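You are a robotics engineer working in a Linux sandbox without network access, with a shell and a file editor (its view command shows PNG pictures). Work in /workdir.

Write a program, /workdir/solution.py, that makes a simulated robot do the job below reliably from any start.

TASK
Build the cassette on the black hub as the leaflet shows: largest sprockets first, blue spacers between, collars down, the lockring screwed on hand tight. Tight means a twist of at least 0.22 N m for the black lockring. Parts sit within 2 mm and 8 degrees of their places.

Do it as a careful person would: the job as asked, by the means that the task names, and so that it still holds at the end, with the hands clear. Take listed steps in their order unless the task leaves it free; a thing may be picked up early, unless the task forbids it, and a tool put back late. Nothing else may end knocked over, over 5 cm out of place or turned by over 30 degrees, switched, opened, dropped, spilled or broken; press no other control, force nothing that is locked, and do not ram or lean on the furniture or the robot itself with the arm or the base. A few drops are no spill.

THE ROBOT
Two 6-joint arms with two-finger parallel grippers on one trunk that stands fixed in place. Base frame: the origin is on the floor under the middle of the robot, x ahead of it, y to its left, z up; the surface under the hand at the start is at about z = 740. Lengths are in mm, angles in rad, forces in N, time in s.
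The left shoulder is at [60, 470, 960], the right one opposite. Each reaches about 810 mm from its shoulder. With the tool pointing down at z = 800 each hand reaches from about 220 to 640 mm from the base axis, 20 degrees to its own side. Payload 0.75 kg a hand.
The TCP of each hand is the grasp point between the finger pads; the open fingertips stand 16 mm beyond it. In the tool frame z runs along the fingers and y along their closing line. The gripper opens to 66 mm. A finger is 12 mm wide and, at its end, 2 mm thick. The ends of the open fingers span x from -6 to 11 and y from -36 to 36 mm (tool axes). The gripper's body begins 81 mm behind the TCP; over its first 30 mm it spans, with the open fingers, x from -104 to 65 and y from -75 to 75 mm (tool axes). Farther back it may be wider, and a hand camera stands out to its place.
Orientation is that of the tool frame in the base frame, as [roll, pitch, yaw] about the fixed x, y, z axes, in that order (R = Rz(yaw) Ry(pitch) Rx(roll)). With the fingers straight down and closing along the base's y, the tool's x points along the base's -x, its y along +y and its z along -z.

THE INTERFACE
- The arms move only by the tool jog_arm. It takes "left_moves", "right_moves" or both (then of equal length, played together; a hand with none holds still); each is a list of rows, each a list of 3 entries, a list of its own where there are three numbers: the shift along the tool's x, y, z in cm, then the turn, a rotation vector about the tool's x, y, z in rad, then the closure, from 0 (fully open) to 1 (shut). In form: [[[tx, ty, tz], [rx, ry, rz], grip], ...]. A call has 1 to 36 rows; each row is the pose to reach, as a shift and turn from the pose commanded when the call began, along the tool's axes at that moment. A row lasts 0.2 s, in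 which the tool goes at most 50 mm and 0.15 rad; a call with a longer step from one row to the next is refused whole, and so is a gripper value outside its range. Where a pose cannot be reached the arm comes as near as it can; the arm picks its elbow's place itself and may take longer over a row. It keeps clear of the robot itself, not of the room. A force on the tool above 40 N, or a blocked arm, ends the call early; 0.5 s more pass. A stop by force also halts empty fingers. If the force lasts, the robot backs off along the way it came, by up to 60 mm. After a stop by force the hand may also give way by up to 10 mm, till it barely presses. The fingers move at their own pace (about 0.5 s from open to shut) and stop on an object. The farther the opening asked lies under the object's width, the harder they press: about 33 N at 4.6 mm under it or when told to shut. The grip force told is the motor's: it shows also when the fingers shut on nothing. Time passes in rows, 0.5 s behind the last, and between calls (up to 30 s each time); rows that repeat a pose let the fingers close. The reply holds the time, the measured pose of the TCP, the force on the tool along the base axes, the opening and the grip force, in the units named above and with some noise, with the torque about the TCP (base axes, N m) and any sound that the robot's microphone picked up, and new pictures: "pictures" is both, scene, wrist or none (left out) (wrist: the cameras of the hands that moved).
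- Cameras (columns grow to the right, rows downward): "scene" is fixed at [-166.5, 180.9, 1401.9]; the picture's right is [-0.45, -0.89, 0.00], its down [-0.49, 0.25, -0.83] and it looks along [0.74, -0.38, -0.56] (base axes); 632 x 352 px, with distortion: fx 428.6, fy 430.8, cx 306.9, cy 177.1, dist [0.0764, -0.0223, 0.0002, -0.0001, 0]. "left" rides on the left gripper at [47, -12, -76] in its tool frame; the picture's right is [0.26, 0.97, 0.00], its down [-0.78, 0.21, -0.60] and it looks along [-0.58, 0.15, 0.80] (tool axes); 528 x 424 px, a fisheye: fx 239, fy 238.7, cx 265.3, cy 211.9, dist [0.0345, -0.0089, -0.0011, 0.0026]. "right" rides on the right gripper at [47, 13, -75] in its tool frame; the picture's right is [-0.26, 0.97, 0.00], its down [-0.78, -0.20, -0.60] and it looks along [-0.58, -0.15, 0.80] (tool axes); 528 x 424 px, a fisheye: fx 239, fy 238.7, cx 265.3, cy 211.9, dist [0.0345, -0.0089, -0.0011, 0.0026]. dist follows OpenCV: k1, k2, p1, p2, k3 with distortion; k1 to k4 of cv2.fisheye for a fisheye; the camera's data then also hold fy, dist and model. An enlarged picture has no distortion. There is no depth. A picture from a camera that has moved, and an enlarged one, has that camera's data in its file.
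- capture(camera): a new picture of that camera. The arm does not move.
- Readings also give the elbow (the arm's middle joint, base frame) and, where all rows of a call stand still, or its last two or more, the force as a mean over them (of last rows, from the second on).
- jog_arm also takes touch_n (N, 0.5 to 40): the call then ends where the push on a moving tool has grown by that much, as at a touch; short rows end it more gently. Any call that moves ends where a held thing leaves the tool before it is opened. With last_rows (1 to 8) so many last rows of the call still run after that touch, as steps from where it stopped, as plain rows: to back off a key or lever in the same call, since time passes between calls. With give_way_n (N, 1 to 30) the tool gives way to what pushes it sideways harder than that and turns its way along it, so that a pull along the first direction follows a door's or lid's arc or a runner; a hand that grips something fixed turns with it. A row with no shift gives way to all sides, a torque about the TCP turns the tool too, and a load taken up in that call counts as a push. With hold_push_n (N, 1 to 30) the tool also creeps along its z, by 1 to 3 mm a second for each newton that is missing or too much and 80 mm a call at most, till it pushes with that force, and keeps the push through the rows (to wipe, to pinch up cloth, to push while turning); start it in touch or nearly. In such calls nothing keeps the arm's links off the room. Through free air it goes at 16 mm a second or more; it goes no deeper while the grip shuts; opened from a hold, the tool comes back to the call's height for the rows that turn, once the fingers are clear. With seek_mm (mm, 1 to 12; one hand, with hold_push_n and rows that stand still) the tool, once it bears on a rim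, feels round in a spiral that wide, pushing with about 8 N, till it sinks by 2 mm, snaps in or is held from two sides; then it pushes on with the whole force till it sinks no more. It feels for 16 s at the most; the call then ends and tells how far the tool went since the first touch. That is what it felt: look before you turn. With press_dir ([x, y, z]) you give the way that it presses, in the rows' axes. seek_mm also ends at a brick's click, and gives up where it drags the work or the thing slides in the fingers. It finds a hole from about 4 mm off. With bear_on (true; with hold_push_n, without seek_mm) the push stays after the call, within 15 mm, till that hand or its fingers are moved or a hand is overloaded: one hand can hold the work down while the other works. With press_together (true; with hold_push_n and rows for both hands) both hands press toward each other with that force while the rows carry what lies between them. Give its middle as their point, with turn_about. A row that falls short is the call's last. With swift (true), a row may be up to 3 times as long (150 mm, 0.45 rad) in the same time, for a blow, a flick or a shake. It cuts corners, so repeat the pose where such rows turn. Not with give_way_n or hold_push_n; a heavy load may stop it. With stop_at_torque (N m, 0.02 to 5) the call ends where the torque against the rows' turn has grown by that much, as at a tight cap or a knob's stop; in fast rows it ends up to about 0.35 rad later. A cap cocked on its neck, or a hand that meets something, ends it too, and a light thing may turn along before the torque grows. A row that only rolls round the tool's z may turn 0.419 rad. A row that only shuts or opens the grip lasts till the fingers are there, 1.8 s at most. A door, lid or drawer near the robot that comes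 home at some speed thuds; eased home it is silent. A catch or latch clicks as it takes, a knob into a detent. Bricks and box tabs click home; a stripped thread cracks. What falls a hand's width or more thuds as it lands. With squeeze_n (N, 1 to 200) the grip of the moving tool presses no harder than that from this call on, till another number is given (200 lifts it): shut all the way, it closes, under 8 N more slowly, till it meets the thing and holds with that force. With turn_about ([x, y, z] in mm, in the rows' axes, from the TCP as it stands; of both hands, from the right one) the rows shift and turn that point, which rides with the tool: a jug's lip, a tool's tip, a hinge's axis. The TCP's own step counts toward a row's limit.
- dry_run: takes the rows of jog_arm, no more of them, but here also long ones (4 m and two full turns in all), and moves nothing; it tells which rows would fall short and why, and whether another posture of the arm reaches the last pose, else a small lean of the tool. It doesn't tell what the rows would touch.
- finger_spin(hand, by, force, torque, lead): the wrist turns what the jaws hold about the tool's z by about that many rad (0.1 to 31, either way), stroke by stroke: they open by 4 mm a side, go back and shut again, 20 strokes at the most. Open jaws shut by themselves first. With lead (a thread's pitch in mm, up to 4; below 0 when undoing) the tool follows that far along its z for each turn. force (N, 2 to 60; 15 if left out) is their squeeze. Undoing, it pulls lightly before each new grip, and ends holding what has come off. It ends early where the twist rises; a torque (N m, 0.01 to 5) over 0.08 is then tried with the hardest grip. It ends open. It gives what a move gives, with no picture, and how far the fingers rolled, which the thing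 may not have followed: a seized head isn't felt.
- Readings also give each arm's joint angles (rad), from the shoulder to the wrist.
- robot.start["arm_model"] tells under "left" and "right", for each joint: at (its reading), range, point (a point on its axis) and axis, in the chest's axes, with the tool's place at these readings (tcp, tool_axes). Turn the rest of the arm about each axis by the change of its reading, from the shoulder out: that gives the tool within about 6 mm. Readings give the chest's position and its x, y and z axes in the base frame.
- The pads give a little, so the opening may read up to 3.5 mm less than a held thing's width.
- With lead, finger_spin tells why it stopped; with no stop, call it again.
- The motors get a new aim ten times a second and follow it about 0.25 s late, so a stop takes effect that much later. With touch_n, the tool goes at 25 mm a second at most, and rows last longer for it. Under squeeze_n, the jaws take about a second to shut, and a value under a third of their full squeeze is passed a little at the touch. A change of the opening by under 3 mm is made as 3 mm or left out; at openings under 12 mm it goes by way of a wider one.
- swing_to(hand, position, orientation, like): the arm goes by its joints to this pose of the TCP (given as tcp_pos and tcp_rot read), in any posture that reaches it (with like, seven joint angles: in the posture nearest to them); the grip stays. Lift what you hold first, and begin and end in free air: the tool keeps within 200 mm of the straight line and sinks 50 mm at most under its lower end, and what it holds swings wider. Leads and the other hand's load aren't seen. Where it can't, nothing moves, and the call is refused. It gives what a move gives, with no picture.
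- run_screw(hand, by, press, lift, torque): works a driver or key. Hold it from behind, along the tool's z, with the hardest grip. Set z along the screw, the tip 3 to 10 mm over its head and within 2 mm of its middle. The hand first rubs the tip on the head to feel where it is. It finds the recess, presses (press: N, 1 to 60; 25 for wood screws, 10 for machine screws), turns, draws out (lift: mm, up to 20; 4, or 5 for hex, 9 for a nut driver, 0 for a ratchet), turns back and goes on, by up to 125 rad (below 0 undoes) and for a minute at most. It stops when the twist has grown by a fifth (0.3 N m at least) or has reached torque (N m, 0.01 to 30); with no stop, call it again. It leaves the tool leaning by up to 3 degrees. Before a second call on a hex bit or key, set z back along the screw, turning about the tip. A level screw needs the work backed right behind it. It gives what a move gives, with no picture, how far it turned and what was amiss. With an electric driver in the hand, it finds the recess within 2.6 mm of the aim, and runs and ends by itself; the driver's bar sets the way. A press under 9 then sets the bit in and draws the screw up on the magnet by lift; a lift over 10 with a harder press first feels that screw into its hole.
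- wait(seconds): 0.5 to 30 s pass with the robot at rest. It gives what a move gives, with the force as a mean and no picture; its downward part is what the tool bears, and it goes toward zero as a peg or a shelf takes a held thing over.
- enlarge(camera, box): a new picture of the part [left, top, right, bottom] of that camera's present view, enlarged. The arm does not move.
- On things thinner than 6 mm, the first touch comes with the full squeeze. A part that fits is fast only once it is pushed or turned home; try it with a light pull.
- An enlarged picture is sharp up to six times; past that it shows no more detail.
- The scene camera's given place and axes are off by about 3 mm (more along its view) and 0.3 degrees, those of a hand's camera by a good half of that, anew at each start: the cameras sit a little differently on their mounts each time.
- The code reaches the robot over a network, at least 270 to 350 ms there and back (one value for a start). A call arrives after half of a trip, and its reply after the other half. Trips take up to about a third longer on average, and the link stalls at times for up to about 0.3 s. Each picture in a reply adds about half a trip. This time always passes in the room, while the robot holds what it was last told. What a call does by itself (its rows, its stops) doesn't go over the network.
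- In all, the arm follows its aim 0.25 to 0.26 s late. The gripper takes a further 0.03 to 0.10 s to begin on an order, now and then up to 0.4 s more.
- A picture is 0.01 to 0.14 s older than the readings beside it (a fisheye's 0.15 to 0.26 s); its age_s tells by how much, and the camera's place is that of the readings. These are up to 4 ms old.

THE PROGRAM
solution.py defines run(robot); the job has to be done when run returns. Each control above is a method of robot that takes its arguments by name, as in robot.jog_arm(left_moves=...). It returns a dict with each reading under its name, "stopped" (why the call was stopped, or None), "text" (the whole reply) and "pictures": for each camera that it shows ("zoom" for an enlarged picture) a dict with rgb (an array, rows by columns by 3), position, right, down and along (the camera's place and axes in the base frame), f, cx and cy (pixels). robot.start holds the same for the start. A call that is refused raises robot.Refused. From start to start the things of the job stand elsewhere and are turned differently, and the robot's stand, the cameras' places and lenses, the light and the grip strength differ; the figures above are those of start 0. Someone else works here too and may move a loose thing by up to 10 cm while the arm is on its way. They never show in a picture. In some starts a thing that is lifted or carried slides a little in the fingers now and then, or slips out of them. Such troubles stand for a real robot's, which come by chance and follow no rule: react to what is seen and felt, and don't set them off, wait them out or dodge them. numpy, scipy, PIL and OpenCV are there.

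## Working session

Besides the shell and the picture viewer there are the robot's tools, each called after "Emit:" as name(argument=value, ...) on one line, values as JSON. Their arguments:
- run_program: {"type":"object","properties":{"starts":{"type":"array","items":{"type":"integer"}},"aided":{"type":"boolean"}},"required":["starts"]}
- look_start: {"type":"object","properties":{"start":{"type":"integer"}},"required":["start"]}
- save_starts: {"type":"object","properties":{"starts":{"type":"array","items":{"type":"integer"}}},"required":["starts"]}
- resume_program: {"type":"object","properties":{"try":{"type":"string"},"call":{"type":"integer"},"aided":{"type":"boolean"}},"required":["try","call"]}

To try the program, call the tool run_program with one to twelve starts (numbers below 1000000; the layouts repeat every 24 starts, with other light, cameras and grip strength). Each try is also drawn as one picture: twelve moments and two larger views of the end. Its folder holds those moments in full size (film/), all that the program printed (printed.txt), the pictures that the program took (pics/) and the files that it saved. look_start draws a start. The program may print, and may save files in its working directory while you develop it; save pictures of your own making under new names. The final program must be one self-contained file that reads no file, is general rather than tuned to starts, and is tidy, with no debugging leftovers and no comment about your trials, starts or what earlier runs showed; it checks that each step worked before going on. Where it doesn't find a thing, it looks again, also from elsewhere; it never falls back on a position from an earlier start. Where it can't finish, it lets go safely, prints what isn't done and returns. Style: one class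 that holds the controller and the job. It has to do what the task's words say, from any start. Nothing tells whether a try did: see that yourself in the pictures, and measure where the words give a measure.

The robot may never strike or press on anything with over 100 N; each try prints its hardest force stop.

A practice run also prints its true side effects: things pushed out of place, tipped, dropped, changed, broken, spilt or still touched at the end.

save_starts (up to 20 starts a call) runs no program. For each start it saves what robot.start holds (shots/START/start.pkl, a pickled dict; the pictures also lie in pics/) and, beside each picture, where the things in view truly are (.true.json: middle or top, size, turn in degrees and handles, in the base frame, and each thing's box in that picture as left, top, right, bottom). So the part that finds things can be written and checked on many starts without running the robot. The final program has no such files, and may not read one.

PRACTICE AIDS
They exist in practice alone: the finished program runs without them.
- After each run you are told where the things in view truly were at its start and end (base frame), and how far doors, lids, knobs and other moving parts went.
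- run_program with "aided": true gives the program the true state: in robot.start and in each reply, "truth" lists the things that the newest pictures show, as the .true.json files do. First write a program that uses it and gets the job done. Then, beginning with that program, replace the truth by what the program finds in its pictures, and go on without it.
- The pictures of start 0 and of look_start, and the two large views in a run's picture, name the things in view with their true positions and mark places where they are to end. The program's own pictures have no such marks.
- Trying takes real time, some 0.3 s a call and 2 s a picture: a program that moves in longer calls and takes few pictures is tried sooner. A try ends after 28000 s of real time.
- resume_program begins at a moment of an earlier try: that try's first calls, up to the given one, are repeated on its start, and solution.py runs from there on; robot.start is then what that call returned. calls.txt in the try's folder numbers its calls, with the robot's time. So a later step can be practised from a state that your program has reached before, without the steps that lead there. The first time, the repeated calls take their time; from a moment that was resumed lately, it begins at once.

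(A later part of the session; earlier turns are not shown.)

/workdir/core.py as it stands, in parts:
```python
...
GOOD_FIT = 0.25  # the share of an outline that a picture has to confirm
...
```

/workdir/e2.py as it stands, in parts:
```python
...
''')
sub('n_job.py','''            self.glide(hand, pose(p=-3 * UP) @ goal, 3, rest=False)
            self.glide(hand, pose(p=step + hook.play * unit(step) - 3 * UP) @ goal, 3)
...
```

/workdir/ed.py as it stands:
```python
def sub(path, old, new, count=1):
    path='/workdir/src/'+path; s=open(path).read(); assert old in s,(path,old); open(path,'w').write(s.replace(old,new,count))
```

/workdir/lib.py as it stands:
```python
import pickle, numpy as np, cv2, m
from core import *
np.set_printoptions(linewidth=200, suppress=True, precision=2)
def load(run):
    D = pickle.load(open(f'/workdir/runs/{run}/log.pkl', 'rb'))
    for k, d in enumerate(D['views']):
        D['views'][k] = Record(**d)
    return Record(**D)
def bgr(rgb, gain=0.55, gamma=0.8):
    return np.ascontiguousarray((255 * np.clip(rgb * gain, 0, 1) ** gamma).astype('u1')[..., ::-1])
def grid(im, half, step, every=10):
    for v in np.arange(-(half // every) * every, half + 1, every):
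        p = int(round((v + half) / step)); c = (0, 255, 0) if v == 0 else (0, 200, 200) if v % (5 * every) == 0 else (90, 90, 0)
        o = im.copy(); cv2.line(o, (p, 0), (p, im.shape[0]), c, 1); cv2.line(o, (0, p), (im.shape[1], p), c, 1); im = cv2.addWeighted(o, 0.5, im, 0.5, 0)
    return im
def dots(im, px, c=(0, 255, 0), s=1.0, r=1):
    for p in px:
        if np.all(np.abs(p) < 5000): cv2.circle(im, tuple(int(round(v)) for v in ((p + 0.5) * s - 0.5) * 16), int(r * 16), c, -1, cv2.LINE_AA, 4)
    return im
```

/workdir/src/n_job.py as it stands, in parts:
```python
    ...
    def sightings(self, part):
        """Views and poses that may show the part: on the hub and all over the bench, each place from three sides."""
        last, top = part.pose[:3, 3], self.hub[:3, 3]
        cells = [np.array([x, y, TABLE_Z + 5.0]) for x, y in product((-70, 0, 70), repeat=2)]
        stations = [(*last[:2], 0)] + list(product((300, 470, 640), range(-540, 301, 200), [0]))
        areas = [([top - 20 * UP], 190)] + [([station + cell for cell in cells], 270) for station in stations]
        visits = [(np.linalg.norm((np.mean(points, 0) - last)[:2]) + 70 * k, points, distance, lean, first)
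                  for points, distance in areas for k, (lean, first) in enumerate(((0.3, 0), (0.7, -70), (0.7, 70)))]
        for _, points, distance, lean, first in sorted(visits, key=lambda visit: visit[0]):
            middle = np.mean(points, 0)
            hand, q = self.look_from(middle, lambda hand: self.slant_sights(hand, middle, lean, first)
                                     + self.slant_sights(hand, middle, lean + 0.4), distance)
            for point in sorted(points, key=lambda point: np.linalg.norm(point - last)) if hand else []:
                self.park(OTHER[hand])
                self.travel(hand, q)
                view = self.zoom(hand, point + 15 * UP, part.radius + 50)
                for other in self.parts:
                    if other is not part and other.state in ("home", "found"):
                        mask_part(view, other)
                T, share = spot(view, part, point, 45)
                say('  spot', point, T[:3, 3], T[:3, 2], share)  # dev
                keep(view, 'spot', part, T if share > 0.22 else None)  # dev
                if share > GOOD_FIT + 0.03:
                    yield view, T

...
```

View /workdir/runs/038_start7/film.png

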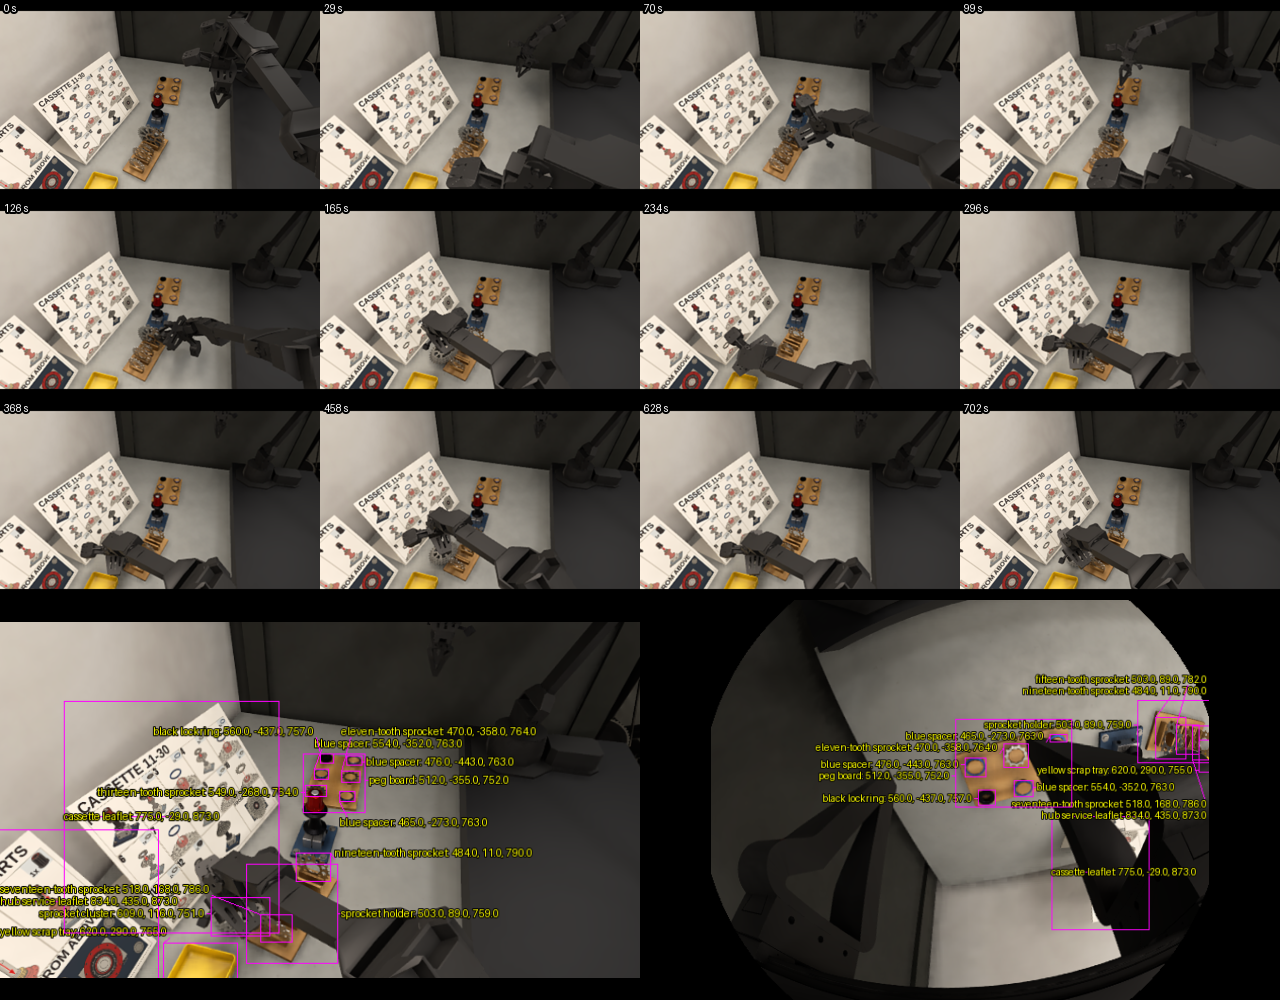

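```bash
cd /workdir && python3 show.py 300 plain 038_start7:close && cp v/m.png v/m2.png
```

```text
11
```

View /workdir/v/m2.png

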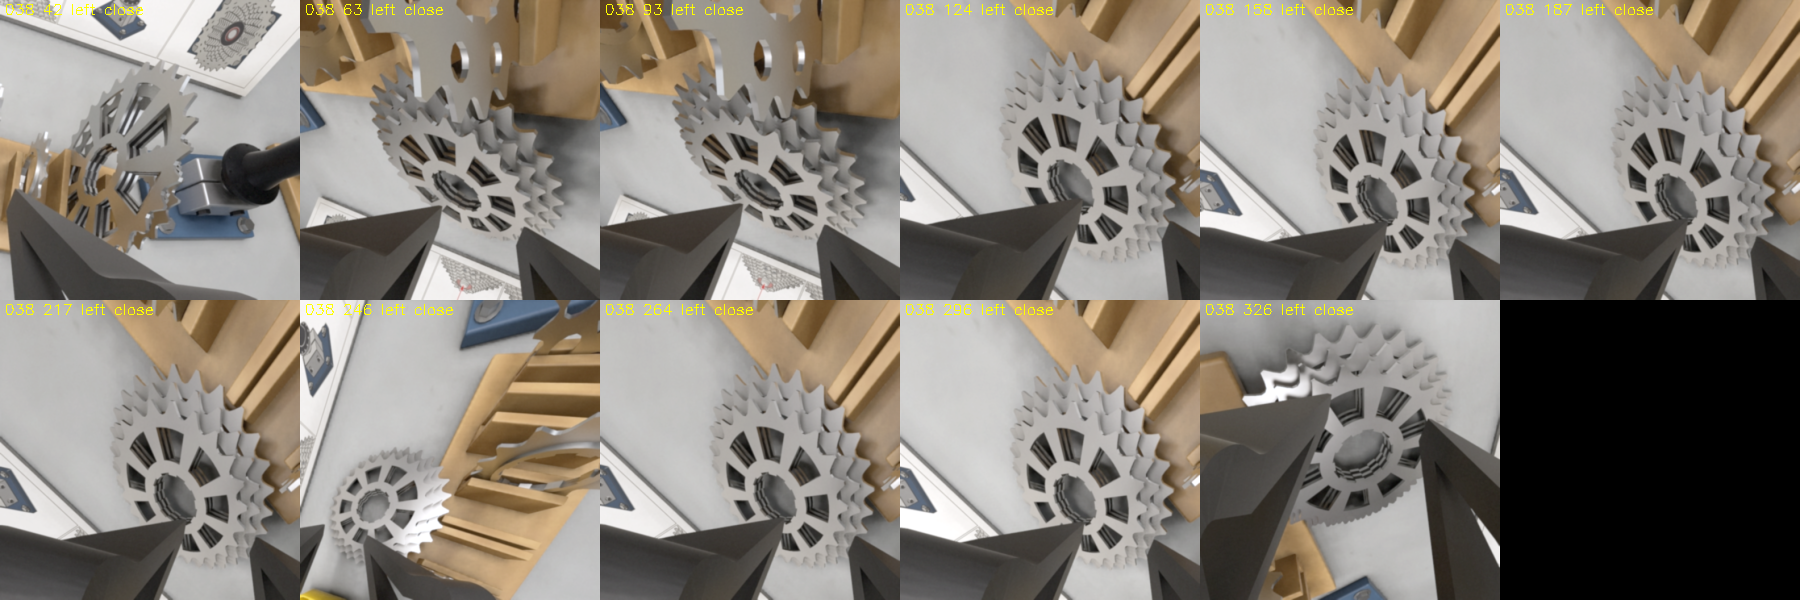

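```bash
cd /workdir && python3 - <<'E'
from ed import sub
sub('n_job.py','if share > GOOD_FIT + 0.03:','if share > GOOD_FIT - 0.04:')
sub('n_job.py',"T if share > 0.22 else None","T if share > 0.2 else None")
E
python3 build.py && python3 fake.py 3 2>&1 | tail -3 && python3 build.py src/z_dev.py src/zz_far.py; (timeout 400 python3 t_all.py 0 2 > a.txt 2>&1 &) ; timeout 400 python3 t_all.py 1 2 > b.txt 2>&1; sleep 8; sort a.txt b.txt | grep -E 'drag|none|clust|15-t|Error' | cut -c1-220
```

```text
   11-tooth sprocket  carry 382 grasp right rim True 0.0 1.0 0.81 0.77 89.76
   lockring           carry 425 grasp right rim True 0.0 1.0 0.71 0.77 81.78|ring margin 0.64|ring margin 0.83|ring margin 0.64
   rows 2287 cpu 8
031_start3 15-tooth sproc [515.  81. 781.] [ 0.05 -1.   -0.01] l face lean44 0.3571
031_start3 19-tooth sproc [522. -41. 772.] [0.01 0.13 0.99] drag(l bore lean50 80mm 3s) l wall lean16 0.0218
031_start3 21-tooth sproc [514. 127. 778.] [ 0.05 -0.57  0.82] drag(l bore lean20 25mm 4s) l face lean71 0.3562
031_start3 sprocket clust [520.  42. 812.] [ 0.07 -1.    0.02] l face lean48 0.3646
031_start9 15-tooth sproc [470. 229. 748.] [-0.02 -0.18 -0.98] l rim lean9 0.0227
031_start9 19-tooth sproc [439. -81. 762.] [0.26 0.07 0.96] drag(r bore lean20 25mm 4s) r wall lean23 0.0047
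031_start9 sprocket clust [477.  51. 811.] [ 0.36 -0.93 -0.02] l face lean37 0.3848
032_start12 sprocket clust [611.  -2. 745.] [-0.  0. -1.] drag(l bore lean50 80mm 1s) l wall lean22 0.0071
033_start12 15-tooth sproc [ 520. -218.  762.] [ 0.48 -0.1   0.87] r wall lean26 0.0169
033_start12 sprocket clust [615.  16. 743.] [ 0.  0. -1.] drag(l bore lean38 80mm 2s) l wall lean14 0.0100
033_start7 sprocket clust [612.   5. 744.] [-0. -0. -1.] drag(l bore lean38 25mm 1s) drag(l bore lean38 25mm 1s) l wall lean38 0.0005
034_start12 sprocket clust [275. -65. 745.] [-0.  0. -1.] r wall lean14 0.0802
034_start12 sprocket clust [604.  55. 744.] [-0.    0.01 -1.  ] drag(l bore lean38 50mm 2s) l wall lean14 0.0107
034_start16 sprocket clust [422.  57. 810.] [-0.14 -0.99 -0.02] l face lean17 0.4034
034_start21 sprocket clust [ 487. -271.  772.] [-0.17  0.13 -0.98] r wall lean18 0.0885
034_start3 sprocket clust [538.  54. 810.] [ 0.08 -0.98 -0.19] l face lean58 0.3550
034_start7 sprocket clust [617. -27. 743.] [ 0.01 -0.    1.  ] drag(r bore lean50 50mm 1s) drag(r bore lean38 50mm 1s) r wall lean27 0.0023
035_start47 17-tooth sproc [200.  90. 740.] [-0.01  0.01  1.  ] drag(l bore lean38 50mm 6s) l wall lean1 0.0136
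037_start12 19-tooth sproc [ 515. -194.  761.] [0.05 0.25 0.97] drag(r bore lean20 25mm 3s) r wall lean27 0.0100
037_start12 sprocket clust [ 602. -217.  750.] [ 0.08 -0.02  1.  ] r wall lean13 0.0281
037_start12 sprocket clust [ 607. -140.  751.] [ 0.09 -0.    1.  ] drag(r bore lean38 50mm 2s) r wall lean12 0.0227
037_start21 21-tooth sproc [638.   0. 738.] [ 0. -0.  1.] drag(l bore lean50 80mm 1s) drag(l bore lean38 80mm 2s) l wall lean0 0.0032
037_start9 sprocket clust [476.  52. 812.] [ 0.36 -0.93 -0.02] l face lean37 0.3830
```

```bash
cd /workdir && ls && wc -l src/*.py solution.py && cat build.py
```

```text
a.txt
b.txt
build.py
calls.py
core.py
core_old.py
dbg.py
dev.txt
dv.py
e1.py
e2.py
ed.py
err0.py
err1.py
fake.py
fake2.py
fit0.py
fitg.py
geo.py
hubs.py
lay.py
lib.py
lib0.py
m.py
mont.py
pics
pl.py
runs
shots
show.py
solution.py
src
src_old
src_v5
src_v6
src_v7
src_v8
src_v9
start0
t1.py
t2.py
t3.py
t_all.py
t_blk.py
t_col.py
t_conf.py
t_cov.py
t_drag.py
t_far.py
t_flat.py
t_map.py
t_route.py
t_seen.py
t_side.py
t_spot.py
t_spot2.py
t_stand.py
t_thr.py
t_why.py
tab.py
unw.py
v
x1.py
x2.py
x3.py
x4.py
x5.py
x6.py
x7.py
zz_all.py
    20 src/a_head.py
   196 src/b_geom.py
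    95 src/c_cam.py
   124 src/d_bench.py
   237 src/e_parts.py
   125 src/e_shape.py
   107 src/f_fit.py
    85 src/g_spot.py
   384 src/m_job.py
   641 src/n_job.py
    53 src/z_dev.py
    40 src/zz_far.py
    27 src/zz_flat.py
    31 src/zz_probe.py
  2107 solution.py
  4272 total
import glob,sys
parts=sorted(glob.glob('/workdir/src/[a-y]_*.py'))
core=''.join(open(p).read() for p in parts)
open('/workdir/core.py','w').write(core+'\n\ndef say(*a): pass\ndef keep(*a, **k): pass\ndef mark(*a): pass\n')
if sys.argv[1:]==['final']:
    open('/workdir/solution.py','w').write(''.join(l for l in core.splitlines(True) if not l.rstrip().endswith('# dev')))
elif len(sys.argv)>1:
    open('/workdir/solution.py','w').write(core+''.join(open(p).read() for p in sys.argv[1:]))
```

```bash
cd /workdir && cat src/a_head.py src/b_geom.py src/c_cam.py src/d_bench.py
```

```text
"""Builds the cassette on the black hub.

The hand cameras first survey the bench, which also calibrates both arms.  Each part is then found, gripped,
measured in the fingers, lined up with the splines of the freehub by sight, slid on and checked.  The lockring
is screwed on last.  Lengths are in mm and angles in rad; poses are 4 x 4 matrices.
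"""
from contextlib import suppress
from functools import lru_cache
from itertools import islice, product
from types import SimpleNamespace as Record

import cv2
import numpy as np
from scipy.ndimage import map_coordinates
from scipy.spatial.distance import cdist
from scipy.spatial.transform import Rotation

DEG = np.pi / 180
UP = np.array([0.0, 0.0, 1.0])
TABLE_Z = 740.0


# ---------------------------------------------------------------- poses and least squares

def pose(R=None, p=(0, 0, 0)):
    T = np.eye(4)
    if R is not None:
        T[:3, :3] = R
    T[:3, 3] = p
    return T


def shift(x, y, z):
    return pose(p=(x, y, z))


def turn(vector):
    return pose(cv2.Rodrigues(np.array(vector, float))[0])


def turn_z(angle):
    c, s = np.cos(angle), np.sin(angle)
    return np.array([[c, -s, 0, 0], [s, c, 0, 0], [0, 0, 1, 0], [0, 0, 0, 1]])


def turn_y(angle):
    c, s = np.cos(angle), np.sin(angle)
    return np.array([[c, 0, s, 0], [0, 1, 0, 0], [-s, 0, c, 0], [0, 0, 0, 1]])


POINT_DOWN = turn_y(np.pi)
TURN_OVER = turn((np.pi, 0, 0))


def inverse(T):
    return pose(T[:3, :3].T, -T[:3, :3].T @ T[:3, 3])


def carry(T, points):
    return np.asarray(points, float) @ T[:3, :3].T + T[:3, 3]


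def rotvec(T):
    return Rotation.from_matrix(T[:3, :3]).as_rotvec()


def nudged(T, x):
    """T shifted by x[:3] and turned by x[3:6] in its own axes."""
    return T @ pose(turn(x[3:6])[:3, :3], x[:3])


def blend(A, B, share):
    return pose(A[:3, :3] @ turn(share * rotvec(inverse(A) @ B))[:3, :3], A[:3, 3] + share * (B[:3, 3] - A[:3, 3]))


def unit(v):
    v = np.asarray(v, float)
    return v / np.maximum(np.linalg.norm(v, axis=-1, keepdims=True), 1e-9)


def level(angle):
    return np.stack([np.cos(angle), np.sin(angle), np.zeros_like(angle)], -1)


def wrap(angle, period=2 * np.pi):
    return (angle + period / 2) % period - period / 2


def second(pair):
    return pair[1]


def solve(residual, x, spread, scale, rounds=3):
    """Robust Gauss-Newton fit.  x has a prior of zero with the given spread; residuals over scale count less."""
    x = np.array(x, float)
    free = np.flatnonzero(spread)
    steps = np.eye(len(x))[free] * spread
    for _ in range(rounds):
        r = residual(x)
        J = np.array([residual(x + 1e-3 * step) - r for step in steps]).T * 1e3
        dx = np.zeros(len(free))
        for _ in range(3):
            weight = 1 / (scale ** 2 + (r + J @ dx) ** 2)
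            H = J.T @ (J * weight[:, None]) + np.eye(len(free))
            dx = -np.linalg.solve(H, J.T @ (weight * r) + x[free] / spread[free])
        x += dx @ steps
    return x


# ---------------------------------------------------------------- arms

SIDE = {"left": -1, "right": 1}
OTHER = {"left": "right", "right": "left"}
UPPER_ARM = np.array([59.5, 0.0, 300.0])
FOREARM = 300.0
HAND = 199.7
JOINT_RANGE = np.array([[-3.05, 3.05], [-1.81, 1.22], [0.2, 3.1], [-3.05, 3.05], [-1.83, 2.19], [-3.05, 3.05]])
# Errors of an arm: joint zeros (6), bending under weight (2), base pose (6) and camera mount (6).
ERROR_MEAN = np.r_[np.zeros(6), 0.02 * DEG, 0.12 * DEG, np.zeros(12)]
ERROR_SPREAD = np.r_[np.array([1, 1, 1, 2.5, 2.5, 2.5, 0.03, 0.08]) * DEG, [5] * 3, [0.3 * DEG] * 3,
                     [1.5] * 3, [0.2 * DEG] * 3]


def shoulder(hand):
    return np.array([60.0, -470.0 * SIDE[hand], 960.0])


def outward(hand, point):
    """The heading from the shoulder to point."""
    return np.arctan2(*(point - shoulder(hand))[1::-1])


def links(hand, q):
    """The poses of the elbow, the wrist and the tool."""
    s = SIDE[hand]
    elbow = pose(p=shoulder(hand)) @ turn_z(s * q[0]) @ turn_y(q[1]) @ pose(p=UPPER_ARM)
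    wrist = elbow @ turn_y(q[2]) @ shift(0, 0, FOREARM)
    return elbow, wrist, wrist @ turn_z(s * q[3]) @ turn_y(q[4]) @ turn_z(s * q[5]) @ shift(0, 0, HAND)


def forward(hand, q):
    return links(hand, q)[2]


def joints_for(hand, T):
    """The joint angles, elbow up and wrist bent down, that put the tool at T; None if it is too far."""
    s = SIDE[hand]
    w = T[:3, 3] - HAND * T[:3, 2] - shoulder(hand)
    upper, offset = np.linalg.norm(UPPER_ARM), np.arctan2(UPPER_ARM[0], UPPER_ARM[2])
    cosine = (w @ w - upper ** 2 - FOREARM ** 2) / (2 * upper * FOREARM)
    if abs(cosine) > 1:
        return None
    bend, heading = np.arccos(cosine), np.arctan2(w[1], w[0])
    lean = np.arctan2(np.hypot(w[0], w[1]), w[2]) - np.arctan2(FOREARM * np.sin(bend), upper + FOREARM * cosine)
    M = (turn_z(heading) @ turn_y(lean + bend)).T @ pose(T[:3, :3])
    return np.array([s * heading, lean - offset, bend + offset, s * np.arctan2(M[1, 2], M[0, 2]),
                     np.arccos(np.clip(M[2, 2], -1, 1)), s * np.arctan2(M[2, 1], -M[2, 0])])


def in_rows(hand, a, b, pieces=1):
    """Joints along the line from a to b, so close together that each is one row's step."""
    line = np.linspace(a, b, pieces + 1)
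    steps = [inverse(forward(hand, p)) @ forward(hand, q) for p, q in zip(line, line[1:])]
    if all(np.linalg.norm(step[:3, 3]) < 42 and np.linalg.norm(rotvec(step)) < 0.135 for step in steps):
        return list(line[1:])
    return in_rows(hand, a, b, pieces + 1)


def joint_margin(q):
    """How far the arm is from a joint's end, from full stretch and from a straight wrist."""
    if q is None:
        return -1.0
    to_ends = np.minimum(q - JOINT_RANGE[:, 0], JOINT_RANGE[:, 1] - q) * (1, 6, 1, 1, 1, 1)
    return min(to_ends.min(), q[4] - 0.1)


def weight_torques(hand, q, load=0.0):
    """The torque of the arm's weight and of a load (kg) at the shoulder and the elbow (N m)."""
    elbow, wrist, tool = links(hand, q)
    out = level(SIDE[hand] * q[0]) / 1000
    e, w, h, t = (np.vstack([elbow[:3, 3], wrist[:3, 3], carry(tool, [(0, 0, -110), (0, 0, 40)])]) - shoulder(hand)) @ out
    return 9.81 * np.array([0.4 * e + 0.35 * (e + w) + 0.9 * h + load * t, 0.35 * (w - e) + 0.9 * (h - e) + load * (t - e)])


def joint_errors(hand, q, errors):
    return errors[:6] + np.r_[0, errors[6:8] * weight_torques(hand, q), 0, 0, 0]


def base_error(hand, errors):
    return nudged(pose(p=shoulder(hand)), errors[8:14]) @ pose(p=-shoulder(hand))


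def true_tool(hand, q, errors):
    return base_error(hand, errors) @ forward(hand, q + joint_errors(hand, q, errors))


def true_joints(hand, T, errors):
    """The readings at which the tool is truly at T."""
    q = joints_for(hand, inverse(base_error(hand, errors)) @ T)
    return None if q is None else q - joint_errors(hand, q, errors)


def true_camera(view, errors):
    return true_tool(view.hand, view.q, errors) @ nudged(view.mount, errors[14:20])


def read_joints(hand, reply):
    """The joint readings, refined by the finer reading of the tool's pose."""
    q = np.delete(reply[hand + "_joint angles"], 2)
    goal = pose(Rotation.from_euler("xyz", reply[hand + "_tcp_rot"]).as_matrix(), reply[hand + "_tcp_pos"])

    def residual(x):
        off = inverse(goal) @ forward(hand, q + x)
        return np.r_[off[:3, 3] / 0.15, rotvec(off) / 0.0007] / 10

    return q + solve(residual, np.zeros(6), np.full(6, 0.001), 0.1, rounds=1)


# ---------------------------------------------------------------- pictures

def picture_pose(picture):
    axes = np.array([picture["right"], picture["down"], picture["along"]], float).T
    return pose(Rotation.from_matrix(axes).as_matrix(), picture["position"])


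def make_view(picture, hand, q, balance=None):
    """A hand camera's picture with its lens data, and its colours in units of the bench's grey."""
    rgb = cv2.GaussianBlur(np.asarray(picture["rgb"], np.float32), (0, 0), 0.7 if "dist" in picture else 1.0)
    if balance is None:
        top = rgb.max(2)
        plain = (rgb.sum(2) > 150) & (top - rgb.min(2) < 0.3 * top) & (top < 245)
        balance = np.median(rgb[plain], 0) if plain.sum() > 500 else np.full(3, 128, np.float32)
    T = picture_pose(picture)
    return Record(hand=hand, q=q, mount=inverse(forward(hand, q)) @ T, T=T, rgb=rgb / balance, balance=balance,
                  focal=np.array([picture["f"], picture.get("fy", picture["f"])]),
                  centre=np.array([picture["cx"], picture["cy"]]), fisheye=picture.get("dist"))


def fisheye_radius(angle, k):
    a2 = angle ** 2
    return angle * (1 + a2 * (k[0] + a2 * (k[1] + a2 * (k[2] + a2 * k[3]))))


def project(view, points, T=None):
    T = view.T if T is None else T
    c = (np.asarray(points, float) - T[:3, 3]) @ T[:3, :3]
    if view.fisheye is None:
        scale = 1 / np.maximum(c[..., 2], 1e-3)
    else:
        r = np.maximum(np.hypot(c[..., 0], c[..., 1]), 1e-9)
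        scale = fisheye_radius(np.minimum(np.arctan2(r, c[..., 2]), 1.5), view.fisheye) / r
    return c[..., :2] * scale[..., None] * view.focal + view.centre


def sample(image, pixels, fill=0.0):
    where = [pixels[..., 1], pixels[..., 0]]
    if image.ndim == 2:
        return map_coordinates(image, where, order=1, cval=fill)
    return np.stack([map_coordinates(image[..., c], where, order=1, cval=fill) for c in range(image.shape[2])], -1)


def plane_image(view, T, half, step):
    """The picture as it would be painted on the x-y plane of T, for +-half mm about its origin."""
    ticks = np.arange(-round(half / step), round(half / step) + 1) * step
    x, y = np.meshgrid(ticks, ticks)
    pixels = project(view, carry(T, np.stack([x, y, np.zeros_like(x)], -1))).astype(np.float32)
    return cv2.remap(view.rgb, pixels[..., 0], pixels[..., 1], cv2.INTER_LINEAR)


def tint(rgb, colour):
    """About 1 where the colour is seen and about 0 on anything grey, whatever the brightness."""
    r, g, b = np.moveaxis(rgb, -1, 0)
    total = r + g + b + 0.12
    if colour == "wood":
        return np.minimum(r - b, 4 * (g - b)) / total / 0.25
    if colour == "blue":
        return (b - r) / total / 0.2
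    return (r - 2 * g + b) / total / 0.5


def edge_normals(view, points, tangents):
    """Pixels of edge points, and the unit normals there: to the right of the tangent, seen from the camera."""
    pixels = project(view, points)
    along = unit(project(view, points + 0.2 * tangents) - pixels)
    return pixels, np.stack([-along[:, 1], along[:, 0]], -1)


def peaks(strength, offsets, allowed, reach):
    """The best allowed peak in each row, near ones preferred: its offset and its strength."""
    inner = strength[:, 1:-1]
    is_peak = (inner >= strength[:, :-2]) & (inner >= strength[:, 2:]) & allowed[:, 1:-1]
    k = 1 + np.argmax(np.where(is_peak, inner * (1 - 0.4 * (offsets[1:-1] / reach) ** 2), 0), 1)
    rows = np.arange(len(k))
    before, at, after = strength[rows, k - 1], strength[rows, k], strength[rows, k + 1]
    fine = 0.5 * (before - after) / np.minimum(before - 2 * at + after, -1e-6)
    return offsets[k] + (offsets[1] - offsets[0]) * np.clip(fine, -1, 1), at * is_peak[rows, k - 1]


def colour_edges(view, points, tangents, colour, reach):
    """Where a coloured thing ends against the bright bench, within reach pixels of these outline points."""
    pixels, normals = edge_normals(view, points, tangents)
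    offsets = np.arange(-reach - 4, reach + 4.01, 0.5)
    rgb = sample(view.rgb, pixels[:, None] + normals[:, None] * offsets[:, None])
    cue = tint(rgb, colour)
    allowed = (cue[:, 2:-14] > 0.45) & (np.abs(cue[:, 14:-2]) < 0.4) & (rgb[:, 16:].mean(-1) > 0.3)
    offset, strength = peaks(cue[:, 6:-10] - cue[:, 10:-6], offsets[8:-8], allowed, reach)
    return Record(pixels=pixels + normals * offset[:, None], normals=normals, seen=strength > 0.25)


def edge_misses(view, points, edges, T=None):
    return ((project(view, points, T) - edges.pixels) * edges.normals).sum(1)[edges.seen]


# ---------------------------------------------------------------- the boards and the hub's foot on the bench

SLABS = {"board": Record(length=236.6, width=144.2, height=7.5, colour="wood"),
         "holder": Record(length=210.7, width=100.5, height=6.6, colour="wood"),
         "foot": Record(length=118.3, width=88.0, height=6.5, colour="blue")}
SHADED_EDGE = 3.0  # the lowest millimetres of a slab's side are too dark to show its colour


def slab_pose(place):
    return shift(place[0], place[1], TABLE_Z) @ turn_z(place[2])


def slab_outline(slab, eye):
    """Points and tangents of a slab's outline as seen from eye, in the slab's own frame."""
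    points, tangents = [], []
    for k in range(4):
        out, along = level(k * np.pi / 2), level((k + 1) * np.pi / 2)
        depth, span = (slab.length, slab.width) if k % 2 == 0 else (slab.width, slab.length)
        t = np.linspace(-0.46, 0.46, 20)[:, None] * span
        points.append(out * depth / 2 + along * t + UP * (slab.height if eye @ out < depth / 2 else SHADED_EDGE))
        tangents.append(np.tile(along, (len(t), 1)))
    return np.vstack(points), np.vstack(tangents)


def slab_edges(view, name, place, reach):
    T = slab_pose(place)
    points, tangents = slab_outline(SLABS[name], carry(inverse(T), view.T[:3, 3]))
    edges = colour_edges(view, carry(T, points), tangents @ T[:3, :3].T, SLABS[name].colour, reach)
    edges.points = points
    return edges


def rectangle_match(evidence, slab, step):
    """For each pixel of a map, the best score and heading of the slab lying there with a free rim around it."""
    ticks = np.arange(-round(0.7 * slab.length / step), round(0.7 * slab.length / step) + 1) * step
    x, y = np.meshgrid(ticks, ticks)
    best, heading = np.full(evidence.shape, -9, np.float32), np.zeros(evidence.shape)
    for angle in np.arange(-180, 0, 4) * DEG:
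        u, v = x * np.cos(angle) + y * np.sin(angle), y * np.cos(angle) - x * np.sin(angle)
        outside = np.maximum(np.abs(u) - slab.length / 2, np.abs(v) - slab.width / 2)
        inner, rim = outside < -3, (outside > 3) & (outside < 18)
        kernel = inner / inner.sum() - 0.5 * rim / rim.sum()
        score = cv2.filter2D(evidence, -1, kernel.astype(np.float32), borderType=cv2.BORDER_CONSTANT)
        heading[score > best] = angle
        best = np.maximum(best, score)
    return best, heading


def find_slabs(views):
    """Rough places (x, y, heading) of the slabs that these views show, by name."""
    half, step = 500, 4.0
    centre = shift(450, -100, TABLE_Z + 7)
    maps = [plane_image(view, centre, half, step) for view in views]
    grey = [(m.mean(-1) > 0.45) & (np.abs(tint(m, "wood")) < 0.3) for m in maps]
    evidence = {colour: np.clip(sum((tint(m, colour) > 0.45) * (m.mean(-1) > 0.08) - 0.7 * g
                                    for m, g in zip(maps, grey)), -0.7, 1).astype(np.float32)
                for colour in ("wood", "blue")}
    ticks = np.arange(len(maps[0])) * step - half
    x, y = np.meshgrid(ticks + centre[0, 3], ticks + centre[1, 3])
    found = {}
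    for name, slab in SLABS.items():
        score, heading = rectangle_match(evidence[slab.colour], slab, step)
        for other in found.values():
            distance = np.hypot(x - other[0], y - other[1])
            score[(distance < 150) if slab.colour == "wood" else (distance > 400)] = -9
        k = np.unravel_index(np.argmax(score), score.shape)
        if score[k] > 0.45:
            found[name] = np.array([x[k], y[k], heading[k]])
    return found


def align_view(view, places):
    """Turns a view whose direction is some degrees off till the slabs cover their colours."""
    grid = np.array([(u, v, 0) for u in np.linspace(-0.46, 0.46, 12) for v in np.linspace(-0.45, 0.45, 7)])
    grey = (view.rgb.mean(-1) > 0.45) & (np.abs(tint(view.rgb, "wood")) < 0.3)
    layers = [(cv2.GaussianBlur((tint(view.rgb, SLABS[name].colour) > 0.45) - grey.astype(np.float32), (0, 0), 2),
               carry(slab_pose(place), grid * (SLABS[name].length, SLABS[name].width, 0)))
              for name, place in places.items()]
    tries = [view.T @ turn(np.array([a, b, c]) * DEG)
             for a in np.arange(-9, 9.1, 1.5) for b in np.arange(-9, 9.1, 1.5) for c in np.arange(-6, 6.1, 2)]
    view.T = max(tries, key=lambda T: sum(sample(image, project(view, points, T)).sum() for image, points in layers))


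def fit_slab(view, name, place):
    """Refines a slab's place in a view whose own place is known."""
    for reach in (10, 6, 3):
        edges = slab_edges(view, name, place, reach)
        place = place + solve(lambda x: edge_misses(view, carry(slab_pose(place + x), edges.points), edges),
                              np.zeros(3), np.array([20, 20, 0.2]), 0.4 + reach / 5)
    return place


def adjust_bench(views, places, errors, reaches):
    """Fits the arms' errors and the slabs' places to the outlines in all views; returns the outline points seen."""
    names, hands = list(places), sorted({view.hand for view in views})
    size = len(ERROR_MEAN)
    start = np.array([places[name] for name in names])
    spread = np.r_[np.tile(ERROR_SPREAD, len(hands)), np.tile([60, 60, 0.3], len(names))]
    x = np.r_[np.concatenate([errors[hand] - ERROR_MEAN for hand in hands]), np.zeros(start.size)]

    def unpack(x):
        return ({hand: ERROR_MEAN + x[k * size:(k + 1) * size] for k, hand in enumerate(hands)},
                dict(zip(names, start + x[len(hands) * size:].reshape(-1, 3))))

    def residual(x):
        arm_errors, slab_places = unpack(x)
        misses = []
        for view, found in zip(views, measured):
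            T = true_camera(view, arm_errors[view.hand])
            misses += [edge_misses(view, carry(slab_pose(slab_places[name]), edges.points), edges, T)
                       for name, edges in found.items()]
        return np.concatenate(misses)

    for reach in reaches:
        measured = [{name: slab_edges(view, name, places[name], reach) for name in names} for view in views]
        x = solve(residual, x, spread, 0.4 + reach / 5, rounds=1)
        for known, fitted in zip((errors, places), unpack(x)):
            known.update(fitted)
        for view in views:
            view.T = true_camera(view, errors[view.hand])
    return [{name: int((np.abs(edge_misses(view, carry(slab_pose(places[name]), edges.points), edges)) < 1).sum())
             for name, edges in found.items()} for view, found in zip(views, measured)]
```

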